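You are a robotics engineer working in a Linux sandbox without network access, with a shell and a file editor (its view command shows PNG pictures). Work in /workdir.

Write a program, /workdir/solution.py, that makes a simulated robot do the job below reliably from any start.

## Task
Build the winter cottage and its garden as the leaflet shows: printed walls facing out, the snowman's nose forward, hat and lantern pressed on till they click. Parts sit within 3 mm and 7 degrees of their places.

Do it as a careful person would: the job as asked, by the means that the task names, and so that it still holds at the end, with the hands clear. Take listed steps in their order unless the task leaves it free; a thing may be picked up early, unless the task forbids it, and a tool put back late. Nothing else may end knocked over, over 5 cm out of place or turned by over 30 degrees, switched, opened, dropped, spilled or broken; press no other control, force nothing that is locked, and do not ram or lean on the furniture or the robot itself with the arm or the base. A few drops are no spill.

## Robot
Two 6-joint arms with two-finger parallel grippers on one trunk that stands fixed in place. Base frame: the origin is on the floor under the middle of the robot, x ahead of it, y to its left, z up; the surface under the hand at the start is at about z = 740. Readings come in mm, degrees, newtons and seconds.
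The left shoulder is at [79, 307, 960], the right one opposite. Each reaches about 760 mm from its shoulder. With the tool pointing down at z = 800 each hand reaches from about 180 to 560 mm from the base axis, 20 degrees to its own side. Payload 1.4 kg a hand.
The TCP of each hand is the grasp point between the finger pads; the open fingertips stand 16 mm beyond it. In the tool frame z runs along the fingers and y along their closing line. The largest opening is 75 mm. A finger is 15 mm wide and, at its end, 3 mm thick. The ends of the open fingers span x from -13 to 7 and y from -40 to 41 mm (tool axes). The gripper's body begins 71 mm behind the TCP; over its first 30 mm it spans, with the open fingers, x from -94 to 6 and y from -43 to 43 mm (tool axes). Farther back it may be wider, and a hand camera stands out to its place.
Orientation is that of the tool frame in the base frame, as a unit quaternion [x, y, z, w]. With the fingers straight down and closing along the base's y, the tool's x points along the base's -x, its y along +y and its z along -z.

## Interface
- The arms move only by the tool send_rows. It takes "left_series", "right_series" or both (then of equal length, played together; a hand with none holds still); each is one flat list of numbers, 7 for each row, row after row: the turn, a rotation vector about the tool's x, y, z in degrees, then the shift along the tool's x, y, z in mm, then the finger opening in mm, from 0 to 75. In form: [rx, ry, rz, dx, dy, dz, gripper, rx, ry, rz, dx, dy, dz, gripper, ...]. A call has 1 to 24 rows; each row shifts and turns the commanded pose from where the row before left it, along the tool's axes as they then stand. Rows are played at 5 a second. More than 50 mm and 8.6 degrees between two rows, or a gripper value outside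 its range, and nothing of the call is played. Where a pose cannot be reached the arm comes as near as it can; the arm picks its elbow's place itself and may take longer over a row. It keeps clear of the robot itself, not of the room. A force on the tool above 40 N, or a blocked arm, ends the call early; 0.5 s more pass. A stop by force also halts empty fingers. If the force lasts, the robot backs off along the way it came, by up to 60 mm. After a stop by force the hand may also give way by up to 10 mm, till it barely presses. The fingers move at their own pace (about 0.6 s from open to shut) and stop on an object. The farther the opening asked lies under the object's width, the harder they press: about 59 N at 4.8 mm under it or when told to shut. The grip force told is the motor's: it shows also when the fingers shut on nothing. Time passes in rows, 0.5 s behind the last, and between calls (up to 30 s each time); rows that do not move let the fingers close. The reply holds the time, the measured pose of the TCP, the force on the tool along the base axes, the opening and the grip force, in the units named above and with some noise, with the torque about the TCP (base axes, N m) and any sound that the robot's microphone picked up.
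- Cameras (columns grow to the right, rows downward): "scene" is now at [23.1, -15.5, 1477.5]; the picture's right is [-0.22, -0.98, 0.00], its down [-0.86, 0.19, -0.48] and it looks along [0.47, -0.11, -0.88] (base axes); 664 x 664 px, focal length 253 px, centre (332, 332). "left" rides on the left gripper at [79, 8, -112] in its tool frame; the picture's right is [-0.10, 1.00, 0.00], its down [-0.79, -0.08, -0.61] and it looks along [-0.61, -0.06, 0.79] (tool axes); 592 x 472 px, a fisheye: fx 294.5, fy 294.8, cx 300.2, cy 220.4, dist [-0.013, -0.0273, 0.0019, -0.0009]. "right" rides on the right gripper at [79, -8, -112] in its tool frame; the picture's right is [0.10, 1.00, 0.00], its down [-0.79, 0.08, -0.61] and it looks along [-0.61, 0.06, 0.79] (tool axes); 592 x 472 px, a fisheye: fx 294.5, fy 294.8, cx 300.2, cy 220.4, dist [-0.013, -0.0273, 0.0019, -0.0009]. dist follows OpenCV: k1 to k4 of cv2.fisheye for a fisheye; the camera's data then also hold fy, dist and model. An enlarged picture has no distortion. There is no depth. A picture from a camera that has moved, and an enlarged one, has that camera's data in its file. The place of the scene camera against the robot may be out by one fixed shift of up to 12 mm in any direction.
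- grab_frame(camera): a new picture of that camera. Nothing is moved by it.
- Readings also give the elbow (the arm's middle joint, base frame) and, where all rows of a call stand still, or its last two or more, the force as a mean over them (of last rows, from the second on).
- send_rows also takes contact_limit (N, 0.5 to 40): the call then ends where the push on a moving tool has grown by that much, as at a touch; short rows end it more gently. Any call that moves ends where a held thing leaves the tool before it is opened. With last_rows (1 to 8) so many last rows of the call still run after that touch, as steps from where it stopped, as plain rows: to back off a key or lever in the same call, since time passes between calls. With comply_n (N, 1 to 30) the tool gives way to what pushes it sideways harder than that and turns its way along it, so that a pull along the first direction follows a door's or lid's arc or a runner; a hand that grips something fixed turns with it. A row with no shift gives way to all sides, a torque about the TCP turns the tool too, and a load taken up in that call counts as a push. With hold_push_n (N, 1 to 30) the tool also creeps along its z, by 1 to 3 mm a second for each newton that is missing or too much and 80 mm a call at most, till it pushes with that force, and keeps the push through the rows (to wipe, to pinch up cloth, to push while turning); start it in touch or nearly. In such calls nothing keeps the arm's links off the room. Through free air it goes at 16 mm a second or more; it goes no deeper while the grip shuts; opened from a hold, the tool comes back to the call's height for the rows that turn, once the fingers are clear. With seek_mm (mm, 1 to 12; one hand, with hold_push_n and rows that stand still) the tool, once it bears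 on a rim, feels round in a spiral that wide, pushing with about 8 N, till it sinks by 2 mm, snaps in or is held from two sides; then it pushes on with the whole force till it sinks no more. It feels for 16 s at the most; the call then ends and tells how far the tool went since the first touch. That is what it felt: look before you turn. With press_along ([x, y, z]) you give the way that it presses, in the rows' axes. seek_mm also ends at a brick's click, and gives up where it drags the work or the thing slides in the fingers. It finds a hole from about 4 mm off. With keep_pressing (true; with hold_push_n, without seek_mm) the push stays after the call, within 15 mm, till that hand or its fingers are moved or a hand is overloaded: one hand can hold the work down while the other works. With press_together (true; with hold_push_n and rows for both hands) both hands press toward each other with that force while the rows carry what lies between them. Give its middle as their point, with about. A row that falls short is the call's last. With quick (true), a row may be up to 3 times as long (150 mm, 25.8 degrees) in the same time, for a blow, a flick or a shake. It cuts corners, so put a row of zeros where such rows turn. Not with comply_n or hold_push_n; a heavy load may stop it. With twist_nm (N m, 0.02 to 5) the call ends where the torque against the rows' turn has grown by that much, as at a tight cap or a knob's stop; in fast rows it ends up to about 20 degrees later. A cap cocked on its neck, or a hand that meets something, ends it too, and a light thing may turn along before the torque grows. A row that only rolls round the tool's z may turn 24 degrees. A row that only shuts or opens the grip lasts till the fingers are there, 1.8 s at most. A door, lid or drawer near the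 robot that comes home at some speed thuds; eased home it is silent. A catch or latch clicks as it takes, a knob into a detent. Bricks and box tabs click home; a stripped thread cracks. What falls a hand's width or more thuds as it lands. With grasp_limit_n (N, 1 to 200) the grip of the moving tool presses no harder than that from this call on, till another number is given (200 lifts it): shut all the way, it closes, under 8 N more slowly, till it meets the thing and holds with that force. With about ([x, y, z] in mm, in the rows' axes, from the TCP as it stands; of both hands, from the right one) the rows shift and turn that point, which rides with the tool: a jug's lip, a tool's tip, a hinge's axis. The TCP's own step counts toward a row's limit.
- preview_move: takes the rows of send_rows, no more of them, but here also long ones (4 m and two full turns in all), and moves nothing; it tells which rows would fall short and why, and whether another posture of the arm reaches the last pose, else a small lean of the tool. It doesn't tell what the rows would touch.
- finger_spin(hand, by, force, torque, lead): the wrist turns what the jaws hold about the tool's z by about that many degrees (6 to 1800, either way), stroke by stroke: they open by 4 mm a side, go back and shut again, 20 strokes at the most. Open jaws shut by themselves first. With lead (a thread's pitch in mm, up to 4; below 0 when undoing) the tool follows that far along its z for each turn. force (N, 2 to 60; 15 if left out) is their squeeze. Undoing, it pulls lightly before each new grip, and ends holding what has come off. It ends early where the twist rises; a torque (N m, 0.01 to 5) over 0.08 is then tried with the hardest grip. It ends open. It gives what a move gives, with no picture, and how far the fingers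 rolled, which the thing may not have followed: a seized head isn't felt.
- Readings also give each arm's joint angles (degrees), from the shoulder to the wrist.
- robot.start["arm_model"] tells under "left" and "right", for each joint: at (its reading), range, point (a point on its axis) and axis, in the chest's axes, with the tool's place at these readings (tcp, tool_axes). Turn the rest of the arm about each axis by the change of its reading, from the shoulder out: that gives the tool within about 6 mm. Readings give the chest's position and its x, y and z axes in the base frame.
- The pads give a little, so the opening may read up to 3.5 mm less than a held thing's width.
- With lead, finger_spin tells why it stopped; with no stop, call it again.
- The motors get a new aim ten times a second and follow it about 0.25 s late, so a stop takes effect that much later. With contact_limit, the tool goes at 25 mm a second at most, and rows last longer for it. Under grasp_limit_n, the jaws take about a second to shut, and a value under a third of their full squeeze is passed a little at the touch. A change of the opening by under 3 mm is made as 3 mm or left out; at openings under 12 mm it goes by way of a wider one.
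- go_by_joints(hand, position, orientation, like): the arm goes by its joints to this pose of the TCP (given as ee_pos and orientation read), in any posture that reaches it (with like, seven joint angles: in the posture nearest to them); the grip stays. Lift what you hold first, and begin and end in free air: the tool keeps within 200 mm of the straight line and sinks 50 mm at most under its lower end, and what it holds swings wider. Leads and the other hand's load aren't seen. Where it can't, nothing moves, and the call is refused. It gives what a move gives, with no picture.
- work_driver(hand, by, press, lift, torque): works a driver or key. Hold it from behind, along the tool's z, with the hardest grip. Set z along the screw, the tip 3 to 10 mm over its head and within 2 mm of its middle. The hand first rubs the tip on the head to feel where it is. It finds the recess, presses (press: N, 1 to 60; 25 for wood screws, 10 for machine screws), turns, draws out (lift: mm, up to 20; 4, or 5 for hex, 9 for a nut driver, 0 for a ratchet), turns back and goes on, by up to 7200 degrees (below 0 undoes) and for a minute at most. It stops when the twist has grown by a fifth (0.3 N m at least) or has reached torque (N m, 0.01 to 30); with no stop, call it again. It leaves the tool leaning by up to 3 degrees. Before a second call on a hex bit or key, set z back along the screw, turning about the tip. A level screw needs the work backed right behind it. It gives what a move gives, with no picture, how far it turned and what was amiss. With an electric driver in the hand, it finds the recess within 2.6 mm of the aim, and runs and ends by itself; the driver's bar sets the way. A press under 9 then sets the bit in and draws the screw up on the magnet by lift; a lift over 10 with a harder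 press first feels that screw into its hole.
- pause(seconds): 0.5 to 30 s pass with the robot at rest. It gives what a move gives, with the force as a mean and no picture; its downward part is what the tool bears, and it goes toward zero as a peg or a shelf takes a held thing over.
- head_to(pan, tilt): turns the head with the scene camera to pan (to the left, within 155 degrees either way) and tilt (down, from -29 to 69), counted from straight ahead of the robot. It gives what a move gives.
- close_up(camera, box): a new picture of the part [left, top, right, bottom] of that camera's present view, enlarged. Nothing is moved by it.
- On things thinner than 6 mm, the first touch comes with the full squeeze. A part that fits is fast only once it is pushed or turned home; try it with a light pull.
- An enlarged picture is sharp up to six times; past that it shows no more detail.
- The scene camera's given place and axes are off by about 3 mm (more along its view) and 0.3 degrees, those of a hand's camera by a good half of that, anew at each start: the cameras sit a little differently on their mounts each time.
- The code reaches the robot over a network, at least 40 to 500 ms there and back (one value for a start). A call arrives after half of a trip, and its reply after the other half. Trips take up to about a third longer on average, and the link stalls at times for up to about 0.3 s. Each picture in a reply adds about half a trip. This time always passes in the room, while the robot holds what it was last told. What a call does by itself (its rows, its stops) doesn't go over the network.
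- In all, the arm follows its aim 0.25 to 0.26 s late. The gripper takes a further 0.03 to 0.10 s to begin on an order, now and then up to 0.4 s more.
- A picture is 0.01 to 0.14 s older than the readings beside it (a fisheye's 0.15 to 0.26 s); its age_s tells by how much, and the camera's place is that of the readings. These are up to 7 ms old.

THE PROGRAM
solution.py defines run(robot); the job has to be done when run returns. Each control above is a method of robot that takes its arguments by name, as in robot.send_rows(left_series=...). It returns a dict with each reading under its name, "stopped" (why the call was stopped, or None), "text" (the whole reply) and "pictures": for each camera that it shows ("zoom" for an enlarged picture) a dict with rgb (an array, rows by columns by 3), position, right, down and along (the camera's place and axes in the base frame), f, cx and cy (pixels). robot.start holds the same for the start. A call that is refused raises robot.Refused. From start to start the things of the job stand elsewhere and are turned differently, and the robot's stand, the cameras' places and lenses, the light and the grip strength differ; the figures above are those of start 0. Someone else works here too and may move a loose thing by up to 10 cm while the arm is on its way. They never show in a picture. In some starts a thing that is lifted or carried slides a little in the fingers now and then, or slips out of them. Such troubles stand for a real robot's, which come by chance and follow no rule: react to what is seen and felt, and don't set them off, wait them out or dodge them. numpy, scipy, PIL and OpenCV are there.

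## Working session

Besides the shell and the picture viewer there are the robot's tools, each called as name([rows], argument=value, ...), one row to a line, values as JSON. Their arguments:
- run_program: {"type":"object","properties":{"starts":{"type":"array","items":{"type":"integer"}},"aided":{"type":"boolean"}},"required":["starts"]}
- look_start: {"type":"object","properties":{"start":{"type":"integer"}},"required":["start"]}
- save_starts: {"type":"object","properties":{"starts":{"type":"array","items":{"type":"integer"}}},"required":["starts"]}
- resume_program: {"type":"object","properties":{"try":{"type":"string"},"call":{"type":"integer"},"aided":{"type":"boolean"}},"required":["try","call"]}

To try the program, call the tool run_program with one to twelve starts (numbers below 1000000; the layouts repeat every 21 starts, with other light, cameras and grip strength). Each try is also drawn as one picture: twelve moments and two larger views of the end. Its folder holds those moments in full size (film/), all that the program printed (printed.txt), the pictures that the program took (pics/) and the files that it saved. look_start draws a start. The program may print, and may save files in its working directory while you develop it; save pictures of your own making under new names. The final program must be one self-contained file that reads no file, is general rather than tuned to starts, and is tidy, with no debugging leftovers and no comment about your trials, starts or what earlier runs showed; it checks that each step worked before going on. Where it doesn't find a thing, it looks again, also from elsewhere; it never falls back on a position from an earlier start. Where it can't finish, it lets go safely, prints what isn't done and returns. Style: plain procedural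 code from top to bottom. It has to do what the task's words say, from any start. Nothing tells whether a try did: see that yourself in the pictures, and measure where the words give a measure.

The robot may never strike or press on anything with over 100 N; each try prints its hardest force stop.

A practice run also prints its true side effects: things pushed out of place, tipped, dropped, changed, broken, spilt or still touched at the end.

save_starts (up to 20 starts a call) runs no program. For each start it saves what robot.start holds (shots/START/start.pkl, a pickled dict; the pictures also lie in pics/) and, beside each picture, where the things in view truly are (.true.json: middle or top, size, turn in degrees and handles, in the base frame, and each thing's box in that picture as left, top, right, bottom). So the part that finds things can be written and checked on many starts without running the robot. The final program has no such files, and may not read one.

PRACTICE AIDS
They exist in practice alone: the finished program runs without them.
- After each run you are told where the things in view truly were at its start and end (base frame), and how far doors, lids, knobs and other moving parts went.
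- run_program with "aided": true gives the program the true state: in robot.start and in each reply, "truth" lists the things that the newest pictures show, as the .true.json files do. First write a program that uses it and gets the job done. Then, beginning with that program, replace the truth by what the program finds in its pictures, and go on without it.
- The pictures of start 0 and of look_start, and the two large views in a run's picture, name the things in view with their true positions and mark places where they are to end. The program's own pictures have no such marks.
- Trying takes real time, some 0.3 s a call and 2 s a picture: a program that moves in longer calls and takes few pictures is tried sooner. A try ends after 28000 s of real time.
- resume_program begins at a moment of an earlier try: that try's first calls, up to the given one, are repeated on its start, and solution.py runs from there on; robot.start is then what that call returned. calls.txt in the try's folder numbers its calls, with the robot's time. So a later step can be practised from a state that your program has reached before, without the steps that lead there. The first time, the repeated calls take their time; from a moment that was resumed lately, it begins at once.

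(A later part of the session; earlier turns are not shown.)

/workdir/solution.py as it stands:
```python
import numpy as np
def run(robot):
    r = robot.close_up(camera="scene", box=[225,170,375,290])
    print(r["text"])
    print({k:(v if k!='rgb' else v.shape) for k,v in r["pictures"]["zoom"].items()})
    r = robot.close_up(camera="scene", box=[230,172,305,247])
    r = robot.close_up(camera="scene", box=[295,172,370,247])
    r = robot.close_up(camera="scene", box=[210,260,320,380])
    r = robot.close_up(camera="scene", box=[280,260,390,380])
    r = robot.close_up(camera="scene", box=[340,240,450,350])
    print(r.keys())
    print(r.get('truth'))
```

View /workdir/pics/ov1.png

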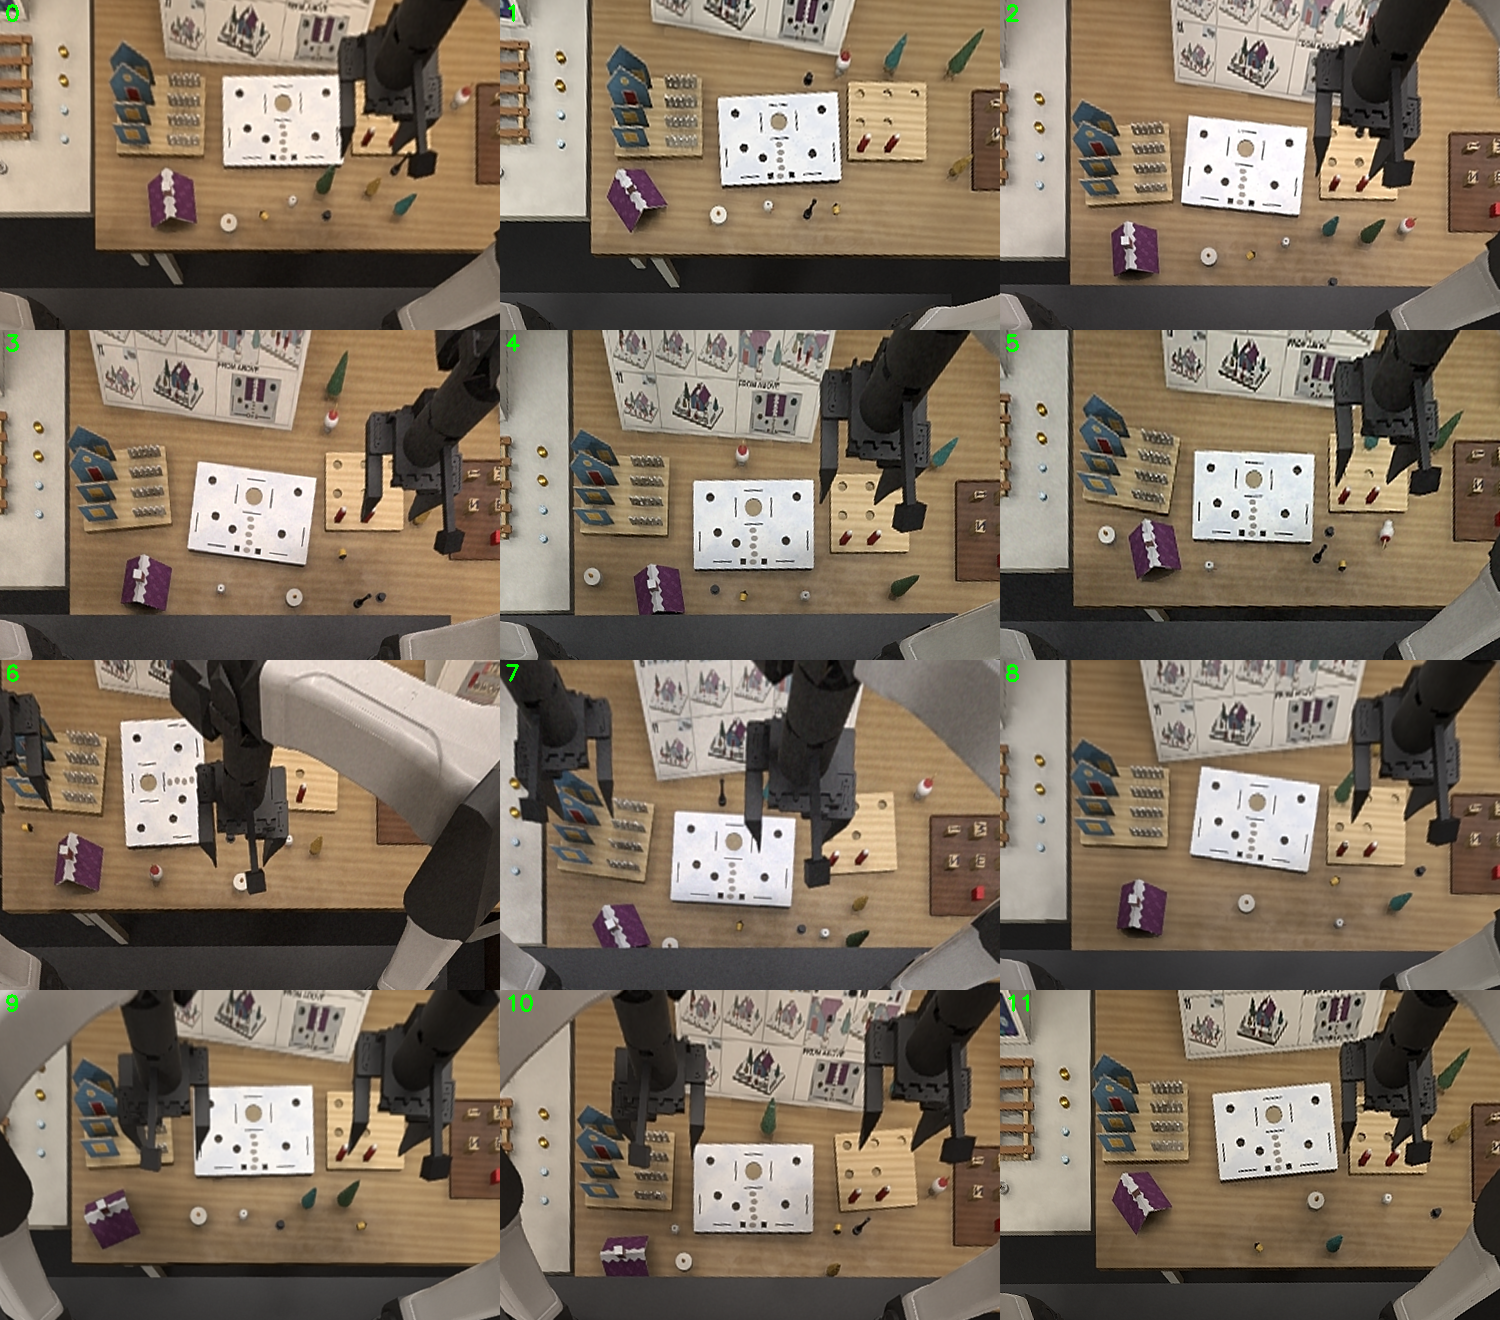

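```bash
cd /workdir; pip list 2>/dev/null | head -30; which gcc g++ cc; cat > /tmp/k.py <<'EOF'
import pickle,numpy as np
from scipy.spatial.transform import Rotation as Rot
np.set_printoptions(precision=3,suppress=True,linewidth=150)
def zero(m):
    # bring model to q=0
    P=np.array(m['point'],float);A=np.array(m['axis'],float);q=np.radians(m['at'])
    tcp=np.array(m['tcp'],float);R=np.array(m['tool_axes']).T
    for i in range(7):
        if i==2: continue
        r=Rot.from_rotvec(-q[i]*A[i]/np.linalg.norm(A[i])).as_matrix()
        for j in range(i+1,7):
            P[j]=P[i]+r@(P[j]-P[i]);A[j]=r@A[j]
        tcp=P[i]+r@(tcp-P[i]);R=r@R
    return P,A,tcp,R
for i in [0,1,7]:
    s=pickle.load(open(f'shots/{i}/start.pkl','rb'))
    for h in ['left','right']:
        P,A,t,R=zero(s['arm_model'][h])
        print(i,h,s['chest position'],s['chest axes'][0]);print(np.hstack([P,A]));print(t,R.ravel())
for i in range(20):
    s=pickle.load(open(f'shots/{i}/start.pkl','rb'))
    p=s['pictures'];print(i,s['head pan, tilt'],p['scene']['position'],p['scene']['f'],p['scene']['rgb'].shape,[ (p[h]['f'],p[h]['cx'],p[h]['cy'],p[h]['rgb'].shape[:2]) for h in ['left']],s['left_ee_pos'],s['right_ee_pos'])
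EOF
python3 /tmp/k.py
```

```text
0 left [0.1, -0.1, 959.9] [1.0, -0.0002, 0.0]
[[ 60.    300.    -40.9     0.      0.     -1.   ]
 [ 80.038 299.957   0.      0.      1.      0.   ]
 [ 80.038 299.957   0.      0.      0.      0.   ]
 [ 79.987 299.966 263.965   0.      1.     -0.   ]
 [ 19.952 299.969 508.992   0.      1.     -0.   ]
 [-19.508 300.01  582.918  -1.      0.     -0.   ]
 [ 19.979 264.63  582.937   0.      1.     -0.   ]]
[ 63.921 133.613 582.908] [ 1. -0. -0. -0. -0. -1.  0.  1.  0.]
0 right [0.1, -0.1, 959.9] [1.0, -0.0002, 0.0]
[[  60.    -300.     -40.9      0.       0.       1.   ]
 [  79.962 -299.944   -0.      -0.       1.       0.   ]
 [  79.962 -299.944   -0.       0.       0.       0.   ]
 [  80.007 -299.947  264.003   -0.       1.       0.   ]
 [  19.989 -300.004  509.001   -0.       1.      -0.   ]
 [ -19.459 -300.043  583.048    1.       0.       0.   ]
 [  20.001 -264.785  583.056   -0.       1.       0.   ]]
[  64.003 -133.745  583.056] [ 1.  0. -0.  0.  0.  1.  0. -1.  0.]
1 left [0.0, -0.1, 960.1] [1.0, -0.0002, 0.0]
[[ 60.    300.    -40.9     0.      0.     -1.   ]
 [ 79.962 299.996   0.      0.      1.      0.   ]
 [ 79.962 299.996   0.      0.      0.      0.   ]
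 [ 80.024 299.95  264.051   0.      1.      0.   ]
 [ 20.113 299.992 509.066   0.      1.      0.   ]
 [-19.346 300.063 583.029  -1.      0.      0.   ]
 [ 20.175 264.821 582.939   0.      1.     -0.   ]]
[ 64.116 133.818 583.024] [ 1.  0. -0. -0.  0. -1. -0.  1.  0.]
1 right [0.0, -0.1, 960.1] [1.0, -0.0002, 0.0]
[[  60.    -300.     -40.9      0.       0.       1.   ]
 [  80.012 -300.032    0.       0.       1.       0.   ]
 [  80.012 -300.032    0.       0.       0.       0.   ]
 [  80.011 -299.939  263.967    0.       1.       0.   ]
 [  19.939 -299.938  508.909    0.       1.      -0.   ]
 [ -19.577 -299.926  582.876    1.      -0.       0.   ]
 [  19.896 -264.595  582.912    0.       1.      -0.   ]]
[  63.915 -133.608  582.895] [ 1.  0.  0. -0.  0.  1.  0. -1. -0.]
7 left [0.2, -0.1, 959.9] [1.0, -0.0002, 0.0]
[[ 60.    300.    -40.9     0.      0.     -1.   ]
 [ 79.972 300.012   0.      0.      1.      0.   ]
 [ 79.972 300.012   0.      0.      0.      0.   ]
 [ 80.037 299.926 263.974   0.      1.      0.   ]
 [ 20.026 300.012 508.943   0.      1.      0.   ]
 [-19.459 300.026 582.965  -1.     -0.      0.   ]
 [ 20.029 264.718 582.939  -0.      1.     -0.   ]]
[ 64.087 133.77  582.959] [ 1.  0.  0.  0.  0. -1. -0.  1.  0.]
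7 right [0.2, -0.1, 959.9] [1.0, -0.0002, 0.0]
[[  60.    -300.     -40.9      0.       0.       1.   ]
 [  79.99  -299.947    0.      -0.       1.       0.   ]
 [  79.99  -299.947    0.       0.       0.       0.   ]
 [  80.068 -299.974  264.061   -0.       1.      -0.   ]
 [  20.108 -299.963  509.006   -0.       1.       0.   ]
 [ -19.379 -300.043  582.973    1.       0.       0.   ]
 [  20.058 -264.696  582.938   -0.       1.      -0.   ]]
[  64.052 -133.682  582.939] [ 1.  0. -0.  0. -0.  1.  0. -1. -0.]
0 [-12.7, 61.4] [  23.1  -15.5 1477.5] 252.7 (664, 664, 3) [(294.5, 300.2, 220.4, (472, 592))] [294.6, 411.5, 977.6] [330.7, -219.4, 983.7]
1 [-8.3, 59.3] [  26.7  -10.6 1480. ] 257.8 (664, 664, 3) [(294.5, 300.2, 220.4, (472, 592))] [293.0, 414.5, 990.9] [221.8, -505.0, 994.3]
2 [-9.2, 64.4] [  19.7  -10.6 1473.8] 271.0 (664, 664, 3) [(294.5, 300.2, 220.4, (472, 592))] [277.1, 440.1, 999.1] [283.3, -176.4, 1011.2]
3 [-6.9, 59.6] [  26.6   -8.8 1479.6] 329.5 (664, 664, 3) [(294.5, 300.2, 220.4, (472, 592))] [294.0, 406.1, 959.3] [290.4, -266.7, 960.2]
4 [-7.0, 59.2] [  27.1   -9.  1480.2] 319.4 (664, 664, 3) [(294.5, 300.2, 220.4, (472, 592))] [282.3, 431.5, 999.2] [281.8, -177.9, 1021.3]
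5 [-4.4, 61.0] [  25.1   -5.5 1478. ] 256.4 (664, 664, 3) [(294.5, 300.2, 220.4, (472, 592))] [284.1, 425.7, 959.2] [338.1, -205.2, 988.9]
6 [8.7, 58.3] [  28.    11.3 1481.3] 295.7 (664, 664, 3) [(294.5, 300.2, 220.4, (472, 592))] [357.8, 313.7, 961.2] [270.8, -28.4, 962.0]
7 [-3.3, 65.9] [  18.4   -3.7 1472.1] 293.1 (664, 664, 3) [(294.5, 300.2, 220.4, (472, 592))] [338.8, 205.0, 961.1] [256.7, -90.3, 1020.9]
8 [-3.7, 52.8] [  35.3   -5.4 1488.8] 257.6 (664, 664, 3) [(294.5, 300.2, 220.4, (472, 592))] [292.4, 415.5, 979.5] [322.1, -229.1, 1006.0]
9 [-1.2, 60.7] [  25.7   -1.4 1478.3] 306.8 (664, 664, 3) [(294.5, 300.2, 220.4, (472, 592))] [324.5, 75.9, 962.1] [317.1, -230.6, 990.8]
10 [-7.7, 65.0] [  19.2   -8.9 1473.2] 265.1 (664, 664, 3) [(294.5, 300.2, 220.4, (472, 592))] [324.6, 82.9, 961.5] [315.3, -237.5, 1001.0]
11 [-15.6, 54.5] [  30.6  -21.4 1486.4] 287.7 (664, 664, 3) [(294.5, 300.2, 220.4, (472, 592))] [287.7, 422.8, 958.0] [351.4, -236.7, 960.6]
12 [-11.2, 60.8] [  24.1  -13.9 1478.2] 276.9 (664, 664, 3) [(294.5, 300.2, 220.4, (472, 592))] [292.7, 415.6, 959.9] [301.5, -254.5, 960.9]
13 [-7.0, 66.8] [  16.7   -7.7 1471.1] 271.5 (664, 664, 3) [(294.5, 300.2, 220.4, (472, 592))] [281.6, 434.8, 958.6] [349.8, -181.4, 960.3]
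14 [-5.9, 58.2] [  28.7   -7.7 1481.5] 256.3 (664, 664, 3) [(294.5, 300.2, 220.4, (472, 592))] [280.7, 438.4, 1018.8] [304.8, -142.6, 960.3]
15 [-5.0, 62.5] [  23.    -6.  1476.1] 262.5 (664, 664, 3) [(294.5, 300.2, 220.4, (472, 592))] [314.6, 112.9, 961.9] [307.8, -128.5, 960.9]
16 [-1.5, 55.4] [  32.5   -2.2 1485.3] 334.1 (664, 664, 3) [(294.5, 300.2, 220.4, (472, 592))] [270.7, 451.8, 1002.0] [309.8, -127.1, 1009.3]
17 [-1.3, 67.4] [  16.4   -1.4 1470.4] 248.4 (664, 664, 3) [(294.5, 300.2, 220.4, (472, 592))] [281.2, 427.9, 958.2] [286.8, -169.5, 1025.6]
18 [-8.3, 57.8] [  28.6  -11.  1481.9] 327.1 (664, 664, 3) [(294.5, 300.2, 220.4, (472, 592))] [285.4, 424.1, 956.7] [322.5, -227.1, 999.2]
19 [3.0, 62.8] [  22.8    3.6 1475.7] 320.8 (664, 664, 3) [(294.5, 300.2, 220.4, (472, 592))] [308.5, 118.1, 991.8] [310.4, -120.8, 1004.1]which: no gcc in (/usr/local/sbin:/usr/local/bin:/usr/sbin:/usr/bin:/sbin:/bin)
which: no g++ in (/usr/local/sbin:/usr/local/bin:/usr/sbin:/usr/bin:/sbin:/bin)
which: no cc in (/usr/local/sbin:/usr/local/bin:/usr/sbin:/usr/bin:/sbin:/bin)
```

```bash
mkdir -p /workdir/dev; cd /workdir/dev; cat > kin.py <<'EOF'
import numpy as np
from scipy.spatial.transform import Rotation

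SIDE = {"left": 1.0, "right": -1.0}
JOINT_RANGE = np.array([[-148, 173], [-88, 118], [2, 175], [-88, 88], [2, 178], [-118, 118.0]])


def rot(vector):
    """Rotation matrix of a rotation vector in radians."""
    x, y, z = vector
    a = np.sqrt(x * x + y * y + z * z)
    K = np.array([[0, -z, y], [z, 0, -x], [-y, x, 0.0]])
    if a < 1e-9:
        return np.eye(3) + K
    return np.eye(3) + np.sin(a) / a * K + (1 - np.cos(a)) / (a * a) * K @ K


def rotvec(R):
    return Rotation.from_matrix(R).as_rotvec()


def turn(axis, degrees):
    axis = np.eye(3)["xyz".index(axis)] if isinstance(axis, str) else np.asarray(axis, float)
    return rot(axis * np.radians(degrees))


def pose(R=None, p=(0, 0, 0)):
    T = np.eye(4)
    if R is not None:
        T[:3, :3] = R
    T[:3, 3] = p
    return T


def inv(T):
    return pose(T[:3, :3].T, -T[:3, :3].T @ T[:3, 3])


def apply(T, points):
    return np.asarray(points, float) @ T[:3, :3].T + T[:3, 3]


def arm_frames(hand, q):
    """Joint points, joint axes and the tool's pose at joint angles q (degrees)."""
    s = SIDE[hand]
    points = np.array([[60, 300 * s, 919.1], [80, 300 * s, 960], [80, 300 * s, 1224], [20, 300 * s, 1469],
                       [20, 300 * s, 1543], [20, 300 * s, 1543.0]])
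    axes = np.array([[0, 0, -s], [0, 1, 0], [0, 1, 0], [0, 1, 0], [-s, 0, 0], [0, 1, 0.0]])
    T = np.eye(4)
    for i in range(6):
        R = turn(axes[i], q[i])
        step = pose(R, points[i] - R @ points[i])
        points[i], axes[i] = apply(T, points[i]), T[:3, :3] @ axes[i]
        T = T @ step
    return points, axes, T @ pose(np.array([[1, 0, 0], [0, 0, -s], [0, s, 0]]), (64, 133.7 * s, 1543))


def forward(hand, q):
    return arm_frames(hand, q)[2]


def inverse(hand, T):
    """Joint angles (elbow up) for a tool pose, or None where the arm is too short."""
    s = SIDE[hand]
    R = T[:3, :3]
    wrist = T[:3, 3] - 44 * R[:, 0] - 166.3 * R[:, 2] - np.array([60, 300 * s, 960])
    azimuth = np.arctan2(wrist[1], wrist[0])
    local = rot((0, 0, -azimuth)) @ R
    z = local[:, 2]
    q5 = np.arccos(np.clip(-s * z[1], -1, 1))
    pitch = np.arctan2(z[0], z[2]) % (2 * np.pi)
    rest = (rot((0, pitch, 0)) @ rot((-s * q5, 0, 0))).T @ local[:, 0]
    q6 = np.arctan2(-rest[2], rest[0])
    r = np.hypot(wrist[0], wrist[1]) - 20 - 74 * np.sin(pitch)
    h = wrist[2] - 74 * np.cos(pitch)
    upper, fore, bend = 264.0, np.hypot(60, 245), np.arctan2(60, 245)
    c = (r * r + h * h - upper ** 2 - fore ** 2) / (2 * upper * fore)
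    if abs(c) >= 1:
        return None
    elbow = np.arccos(c)
    q2 = np.arctan2(r, h) - np.arctan2(fore * np.sin(elbow), upper + fore * c)
    q3 = elbow + bend
    return np.degrees([-s * azimuth, q2, q3, pitch - q2 - q3, q5, q6])


def read_pose(reply, hand):
    return pose(Rotation.from_quat(reply[hand + "_orientation"]).as_matrix(), reply[hand + "_ee_pos"])


def read_joints(reply, hand):
    return np.array(reply[hand + "_joint angles"], float)[[0, 1, 3, 4, 5, 6]]
EOF
cat > /tmp/t.py <<'EOF'
import sys,pickle;sys.path.insert(0,'/workdir/dev')
from kin import *
np.set_printoptions(precision=2,suppress=True,linewidth=150)
for i in range(4):
    s=pickle.load(open(f'/workdir/shots/{i}/start.pkl','rb'))
    for h in SIDE:
        q=read_joints(s,h);T=forward(h,q);Tr=read_pose(s,h)
        p=s['pictures'][h]
        C=pose(np.array([p['right'],p['down'],p['along']]).T,p['position'])
        X=inv(Tr)@C
        print(T[:3,3]-Tr[:3,3],np.degrees(rotvec(T[:3,:3].T@Tr[:3,:3])),inverse(h,T)-q,X[:3,3],np.degrees(rotvec(X[:3,:3])))
EOF
python3 /tmp/t.py
cat > e1.py <<'EOF'
import pickle, time
DOWN = np.diag([-1.0, 1, -1])
def rows_to(A, B, w, n=None):
    d = inv(A) @ B
    rv = rotvec(d[:3, :3])
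    if n is None:
        n = int(max(1, np.ceil(np.linalg.norm(d[:3, 3]) / 45), np.ceil(np.degrees(np.linalg.norm(rv)) / 8)))
    out = []; P = A
    for k in range(1, n + 1):
        Q = A @ pose(rot(rv * k / n), d[:3, 3] * k / n)
        s = inv(P) @ Q
        out += [float(v) for v in np.degrees(rotvec(s[:3, :3]))] + [float(v) for v in s[:3, 3]] + [w]
        P = Q
    return out
def run(robot):
    np.set_printoptions(precision=2,suppress=True,linewidth=150)
    log=[]
    h='right'
    cmd=read_pose(robot.start,h)
    def go(B,n=None,tag='',**k):
        nonlocal cmd
        t0=time.time()
        r=robot.send_rows(right_series=rows_to(cmd,B,75,n),**k)
        cmd=B
        T=read_pose(r,h)
        print(tag,r['t'],'%.2f'%(time.time()-t0),'err',T[:3,3]-B[:3,3],'dq',read_joints(r,h)-inverse(h,B),r['right_contact_force'],list(r['pictures']),r['stopped'])
        return r
    r=go(cmd,tag='zero'); print(r['text'])
    go(cmd,tag='zero')
    B=pose(DOWN,(400,-250,920))
    go(B,tag='go')
    for i in range(3): go(B,tag='zero')
    r=robot.pause(seconds=3); print(read_pose(r,h)[:3,3]-B[:3,3])
    for ax in range(3):
      for sg in (1,-1):
        for i in range(6):
            B=B.copy();B[ax,3]+=sg*1.0
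            go(B,tag='step%d %d'%(ax,sg))
EOF
cat kin.py e1.py > ../solution.py
```

```text
[ 0.29 -0.06  0.43] [0.   0.13 0.08] [ 0. -0.  0. -0.  0.  0.] [  78.77    7.77 -112.6 ] [-28.5  -31.41  91.71]
[0.23 0.01 0.62] [ 0.01  0.13 -0.1 ] [ 0. -0.  0.  0.  0.  0.] [  78.97   -7.88 -112.95] [-30.63 -27.78  81.07]
[-0.23  0.47 -0.13] [ 0.07 -0.06 -0.05] [ 0.  0. -0.  0.  0.  0.] [  78.36    8.12 -112.29] [-28.49 -31.3   91.82]
[ 0.15  0.2  -0.04] [0.06 0.04 0.04] [ 0. -0.  0. -0. -0.  0.] [  79.41   -7.87 -112.94] [-30.7  -27.66  81.05]
[-0.5   0.26  0.06] [-0.01 -0.07  0.04] [ 0. -0.  0. -0.  0.  0.] [  79.28    7.46 -112.4 ] [-28.45 -31.39  91.76]
[ 0.13  0.18 -0.2 ] [ 0.03 -0.06 -0.01] [ 0.  0. -0. -0.  0.  0.] [  78.52   -7.62 -112.69] [-30.57 -27.71  81.14]
[ 0.44 -0.01  0.05] [0.02 0.09 0.05] [ 0. -0.  0. -0.  0.  0.] [  78.9     7.35 -112.41] [-28.53 -31.46  91.81]
[-0.3   0.01 -0.09] [-0.07 -0.1  -0.03] [-0.  0. -0. -0.  0. -0.] [  78.68   -7.03 -113.11] [-30.51 -27.83  81.21]
```

run_program(starts=[0])

```text
start 0: the program ran to its end; ended at 40 s after 43 calls; force stops 0; side effects: none; picture: runs/003_start0/film.png
truly, at the start (base frame, mm): snowy garden base middle [529.0, -127.0, 749.0], turned -89.0 degrees; door gable middle [563.0, 191.0, 800.0], turned -91.0 degrees; window gable middle [603.0, 190.0, 800.0], turned -91.0 degrees; side wall middle [483.0, 193.0, 780.0], turned -91.0 degrees; side wall middle [523.0, 192.0, 780.0], turned -91.0 degrees; picket fence middle [481.0, 89.0, 767.0], turned -91.0 degrees; picket fence middle [521.0, 88.0, 767.0], turned -91.0 degrees; picket fence middle [561.0, 87.0, 767.0], turned -91.0 degrees; picket fence middle [601.0, 86.0, 767.0], turned -91.0 degrees; cottage roof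 middle [365.0, 117.0, 778.0], turned 95.0 degrees; battery tea light middle [320.0, -8.0, 758.0], turned -101.0 degrees; green paper tree middle [394.0, -213.0, 788.0], turned -12.0 degrees; teal paper tree middle [349.0, -382.0, 779.0], turned 179.0 degrees; gold paper tree middle [389.0, -319.0, 770.0], turned 101.0 degrees; snowman body middle [571.0, -509.0, 772.0], turned -165.0 degrees; snowman head middle [369.0, -146.0, 749.0], turned 153.0 degrees
truly, at the end (base frame, mm): snowy garden base middle [529.0, -127.0, 749.0], turned -89.0 degrees; door gable middle [563.0, 191.0, 800.0], turned -91.0 degrees; window gable middle [603.0, 190.0, 800.0], turned -91.0 degrees; side wall middle [483.0, 193.0, 780.0], turned -91.0 degrees; side wall middle [523.0, 192.0, 780.0], turned -91.0 degrees; picket fence middle [481.0, 89.0, 767.0], turned -91.0 degrees; picket fence middle [521.0, 88.0, 767.0], turned -91.0 degrees; picket fence middle [561.0, 87.0, 767.0], turned -91.0 degrees; picket fence middle [601.0, 86.0, 767.0], turned -91.0 degrees; cottage roof middle [365.0, 117.0, 778.0], turned 95.0 degrees; battery tea light middle [320.0, -8.0, 758.0], turned -101.0 degrees; green paper tree middle [394.0, -213.0, 788.0], turned -12.0 degrees; teal paper tree middle [349.0, -382.0, 779.0], turned 179.0 degrees; gold paper tree middle [389.0, -319.0, 770.0], turned 101.0 degrees; snowman body middle [571.0, -509.0, 772.0], turned -165.0 degrees; snowman head middle [369.0, -146.0, 749.0], turned 153.0 degrees
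-0.8  0.1] dq [ 0.03  0.32 -0.49  0.37  0.6   0.23] [-1.7, -0.1, 0.6] [] None
step1 1 21.0 0.85 err [ 0.6 -1.1  0.1] dq [ 0.09  0.29 -0.44  0.35  0.6   0.09] [2.3, 1.2, -0.1] [] None
step1 1 21.9 1.89 err [ 0.5 -1.8  0.1] dq [-0.06  0.26 -0.3   0.34  0.6  -0.06] [2.2, 0.5, 0.6] [] None
step1 1 22.7 0.89 err [ 0.  -2.5  0. ] dq [-0.1   0.23 -0.25  0.32  0.5  -0.1 ] [2.9, -0.3, 0.4] [] None
step1 1 23.5 1.09 err [ 0.1 -2.2  0. ] dq [-0.15  0.2  -0.3   0.31  0.5  -0.15] [2.1, -0.6, -0.4] [] None
step1 1 24.4 1.07 err [ 0.1 -3.1  0. ] dq [-0.3   0.16 -0.16  0.29  0.5  -0.3 ] [0.5, -0.1, 0.6] [] None
step1 -1 25.2 1.03 err [ 0.1 -2.1  0. ] dq [-0.15  0.2  -0.2   0.31  0.5  -0.15] [1.0, 0.1, 0.0] [] None
step1 -1 26.1 1.05 err [ 0.  -1.7  0.2] dq [-0.    0.13 -0.25  0.42  0.5  -0.  ] [6.8, 0.5, 1.7] [] None
step1 -1 26.9 1.66 err [ 0.  -1.2  0.1] dq [ 0.04  0.26 -0.3   0.34  0.5   0.14] [1.3, -0.5, 0.8] [] None
step1 -1 27.7 0.81 err [ 0.3 -0.8  0. ] dq [ 0.09  0.29 -0.34  0.35  0.5   0.29] [2.1, 0.1, -0.8] [] None
step1 -1 28.6 1.04 err [ 0.5 -0.1 -0.1] dq [ 0.23  0.32 -0.39  0.37  0.5   0.43] [3.0, 0.6, 1.1] [] None
step1 -1 29.4 0.95 err [ 0.4  0.6 -0.1] dq [ 0.28  0.35 -0.43  0.38  0.5   0.48] [3.0, 1.1, 0.5] [] None
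step2 1 30.3 1.09 err [ 0.4  0.6 -1.1] dq [ 0.28  0.38 -0.25  0.17  0.5   0.48] [2.5, 0.8, 0.5] [] None
step2 1 31.1 1.03 err [ 0.3  0.6 -2.1] dq [ 0.28  0.41 -0.06 -0.05  0.5   0.48] [1.2, 1.5, -0.2] [] None
step2 1 32.0 1.68 err [ 0.3  0.3 -2.9] dq [ 0.28  0.34  0.12 -0.16  0.5   0.48] [3.2, 1.1, -1.1] [] None
step2 1 32.8 0.87 err [ 0.1  0.4 -3.9] dq [ 0.28  0.47  0.3  -0.38  0.5   0.48] [-0.5, 0.2, -1.2] [] None
step2 1 33.6 0.95 err [ 0.   0.3 -4.7] dq [ 0.28  0.4   0.39 -0.49  0.5   0.48] [0.0, 0.0, -1.9] [] None
step2 1 34.5 0.86 err [-0.7  0.2 -5.4] dq [ 0.28  0.43  0.58 -0.61  0.5   0.48] [-1.5, 0.1, -1.8] [] None
step2 -1 35.3 1.01 err [-0.4  0.2 -4.5] dq [ 0.28  0.4   0.39 -0.49  0.5   0.48] [1.1, 0.2, -1.2] [] None
step2 -1 36.2 1.05 err [-0.3  0.2 -3.5] dq [ 0.28  0.37  0.2  -0.28  0.5   0.48] [-1.3, 1.1, -1.7] [] None
step2 -1 37.0 1.81 err [-0.2  0.2 -2.5] dq [ 0.28  0.34  0.02 -0.06  0.5   0.48] [-0.4, 0.2, -1.8] [] None
step2 -1 37.9 0.99 err [ 0.   0.  -1.3] dq [ 0.18  0.31 -0.16  0.15  0.5   0.48] [-0.1, 0.6, -0.6] [] None
step2 -1 38.7 1.11 err [ 0.1  0.1 -0.3] dq [ 0.28  0.28 -0.35  0.27  0.5   0.48] [2.3, 0.1, 1.1] [] None
step2 -1 39.6 0.76 err [0.1 0.1 0.6] dq [ 0.28  0.25 -0.43  0.48  0.5   0.48] [3.5, 1.5, 1.4] [] None
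```

```bash
cd /workdir; head -52 runs/003_start0/printed.txt; ls runs/003_start0/pics
```

```text
zero 0.8 1.12 err [ 0.1 -0.2  0. ] dq [-0.01 -0.07 -0.07  0.02  0.02  0.09] [0.0, -0.3, 0.9] [] None
t: 0.8
left_ee_pos: [294.6, 411.5, 977.6]
left_orientation: [-0.001, 1.0, 0.008, -0.007]
left_contact_force: [0.0, -0.3, 0.9]
left_mean force: [-0.03, 0.06, -0.04]
left_torque: [0.0, 0.01, -0.02]
left_width: 74.9
left_grip_force: 0.0
left_joint angles: [-21.1, 6.4, 0.0, 98.4, 75.5, 91.1, -21.0]
left_elbow: [105.8, 318.1, 1221.9]
right_ee_pos: [330.8, -219.6, 983.7]
right_orientation: [0.001, 1.0, -0.003, 0.005]
right_contact_force: [0.0, -0.3, 0.9]
right_mean force: [0.14, -0.19, -0.01]
right_torque: [0.0, 0.0, -0.03]
right_width: 74.9
right_grip_force: 0.1
right_joint angles: [14.6, 11.0, 0.0, 91.4, 77.0, 90.5, 14.7]
right_elbow: [127.9, -281.9, 1218.9]
right joints allow a turn about the tool's z of: [100.0, -140.0]
chest position: [0.1, -0.1, 959.9]
chest axes: [[1.0, 0.0, 0.0], [0.0, 1.0, 0.0], [0.0, 0.0, 1.0]]
head pan, tilt: [-12.7, 61.4]
zero 1.7 1.03 err [ 0.1 -0.2  0. ] dq [-0.01 -0.07 -0.07  0.02  0.02  0.09] [0.0, -0.4, -0.5] [] None
go 2.9 1.53 err [-5.8 -0.3  2.9] dq [ 0.28 -1.15  1.07  0.38  0.6   0.48] [-9.3, -0.4, -1.8] [] None
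zero 3.8 1.00 err [-5.7 -0.3  3. ] dq [ 0.28 -1.15  1.07  0.38  0.6   0.48] [-4.8, 0.0, -0.8] [] None
zero 4.6 0.83 err [-5.7 -0.3  3. ] dq [ 0.28 -1.15  0.97  0.38  0.6   0.48] [-5.3, 0.0, -0.8] [] None
zero 5.5 0.81 err [-5.6 -0.3  3. ] dq [ 0.28 -1.15  0.97  0.38  0.6   0.48] [-4.7, -0.6, -0.8] [] None
[-5.3 -0.4  3.1]
step0 1 10.0 1.02 err [-5.3 -0.5  1.7] dq [ 0.3  -0.88  1.    0.27  0.6   0.4 ] [-6.0, -0.1, -1.7] [] None
step0 1 10.9 1.14 err [-4.1 -0.2  2.4] dq [ 0.32 -0.9   0.83  0.27  0.6   0.42] [-8.8, -0.5, -2.1] [] None
step0 1 11.7 1.71 err [-3.3  0.2  1.9] dq [ 0.34 -0.73  0.67  0.16  0.6   0.44] [-6.3, -0.7, -3.6] [] None
step0 1 12.6 1.08 err [-2.2  0.1  2.2] dq [ 0.26 -0.75  0.5   0.05  0.6   0.46] [-5.2, -0.1, -2.0] [] None
step0 1 13.4 0.91 err [-2.8 -0.3  1.7] dq [ 0.28 -0.88  0.84 -0.06  0.6   0.48] [-6.0, 1.1, -1.8] [] None
step0 1 14.3 1.05 err [-2.5 -0.2  2.1] dq [ 0.29 -0.91  0.88 -0.17  0.6   0.49] [-4.7, -0.4, -0.7] [] None
step0 -1 15.1 1.20 err [-1.5 -0.2  2.2] dq [ 0.28 -0.68  0.54 -0.06  0.6   0.48] [-6.0, 0.2, -0.9] [] None
step0 -1 15.9 1.00 err [-0.3 -0.2  2.2] dq [ 0.26 -0.55  0.2  -0.05  0.6   0.46] [-0.5, -0.1, -0.1] [] None
step0 -1 16.8 1.96 err [ 0.5 -0.2  2.2] dq [ 0.24 -0.33 -0.13  0.16  0.6   0.44] [-2.1, 0.2, -1.0] [] None
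step0 -1 17.6 1.08 err [ 1.6 -0.1  2.2] dq [ 0.22 -0.1  -0.47  0.17  0.6   0.42] [0.8, 0.9, 0.0] [] None
step0 -1 18.5 0.93 err [ 1.8 -0.3  1.7] dq [ 0.2   0.12 -0.6   0.27  0.6   0.4 ] [3.4, 1.0, 1.6] [] None
step0 -1 19.3 1.00 err [ 1.4 -0.3  0.7] dq [ 0.18  0.35 -0.63  0.38  0.6   0.38] [3.8, 1.4, 1.4] [] None
step1 1 20.1 0.86 err [ 0.4 -0.8  0.1] dq [ 0.03  0.32 -0.49  0.37  0.6   0.23] [-1.7, -0.1, 0.6] [] None
step1 1 21.0 0.85 err [ 0.6 -1.1  0.1] dq [ 0.09  0.29 -0.44  0.35  0.6   0.09] [2.3, 1.2, -0.1] [] None
step1 1 21.9 1.89 err [ 0.5 -1.8  0.1] dq [-0.06  0.26 -0.3   0.34  0.6  -0.06] [2.2, 0.5, 0.6] [] None
step1 1 22.7 0.89 err [ 0.  -2.5  0. ] dq [-0.1   0.23 -0.25  0.32  0.5  -0.1 ] [2.9, -0.3, 0.4] [] None
step1 1 23.5 1.09 err [ 0.1 -2.2  0. ] dq [-0.15  0.2  -0.3   0.31  0.5  -0.15] [2.1, -0.6, -0.4] [] None
step1 1 24.4 1.07 err [ 0.1 -3.1  0. ] dq [-0.3   0.16 -0.16  0.29  0.5  -0.3 ] [0.5, -0.1, 0.6] [] None
step1 -1 25.2 1.03 err [ 0.1 -2.1  0. ] dq [-0.15  0.2  -0.2   0.31  0.5  -0.15] [1.0, 0.1, 0.0] [] None
step1 -1 26.1 1.05 err [ 0.  -1.7  0.2] dq [-0.    0.13 -0.25  0.42  0.5  -0.  ] [6.8, 0.5, 1.7] [] None
step1 -1 26.9 1.66 err [ 0.  -1.2  0.1] dq [ 0.04  0.26 -0.3   0.34  0.5   0.14] [1.3, -0.5, 0.8] [] None
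step1 -1 27.7 0.81 err [ 0.3 -0.8  0. ] dq [ 0.09  0.29 -0.34  0.35  0.5   0.29] [2.1, 0.1, -0.8] [] None
000_left.json
000_left.png
000_right.json
000_right.png
000_scene.json
000_scene.png
```

```bash
cd /workdir/dev; cat > base_exp.py <<'EOF'
import pickle, time
DOWN = np.diag([-1.0, 1, -1])
def rows_to(A, B, w, n=None):
    d = inv(A) @ B
    rv = rotvec(d[:3, :3])
    if n is None:
        n = int(max(1, np.ceil(np.linalg.norm(d[:3, 3]) / 45), np.ceil(np.degrees(np.linalg.norm(rv)) / 8)))
    out = []; P = A
    for k in range(1, n + 1):
        Q = A @ pose(rot(rv * k / n), d[:3, 3] * k / n)
        s = inv(P) @ Q
        out += [float(v) for v in np.degrees(rotvec(s[:3, :3]))] + [float(v) for v in s[:3, 3]] + [w]
        P = Q
    return out
def proj(p,X):
    d=np.array(X,float)-p['position']
    return np.array([p['cx']+p['f']*(d@p['right'])/(d@p['along']),p['cy']+p['f']*(d@p['down'])/(d@p['along'])])
EOF
cat > e2.py <<'EOF'
def run(robot):
    cmd={h:read_pose(robot.start,h) for h in SIDE}
    tg={h:pose(turn('z',SIDE[h]*55)@DOWN,(200,SIDE[h]*500,1000)) for h in SIDE}
    robot.send_rows(**{h+'_series':rows_to(cmd[h],tg[h],75,14) for h in SIDE})
    robot.head_to(pan=0,tilt=60)
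    r=robot.grab_frame(camera='scene')
    p=r['pictures']['scene']
    log=[r]
    for X in [(580,260,750),(580,-60,750),(580,-380,750),(310,260,750),(310,-60,750),(310,-380,750)]:
        c=proj(p,X); hw=p['f']*0.25
        r=robot.close_up(camera='scene',box=[int(c[0]-hw),int(c[1]-hw),int(c[0]+hw),int(c[1]+hw)])
        log.append(r)
    for r in log:
        for q in r['pictures'].values(): q.pop('rgb')
    pickle.dump(log,open('log.pkl','wb'))
EOF
cat kin.py base_exp.py e2.py > ../solution.py
```

```text
(no output)
```

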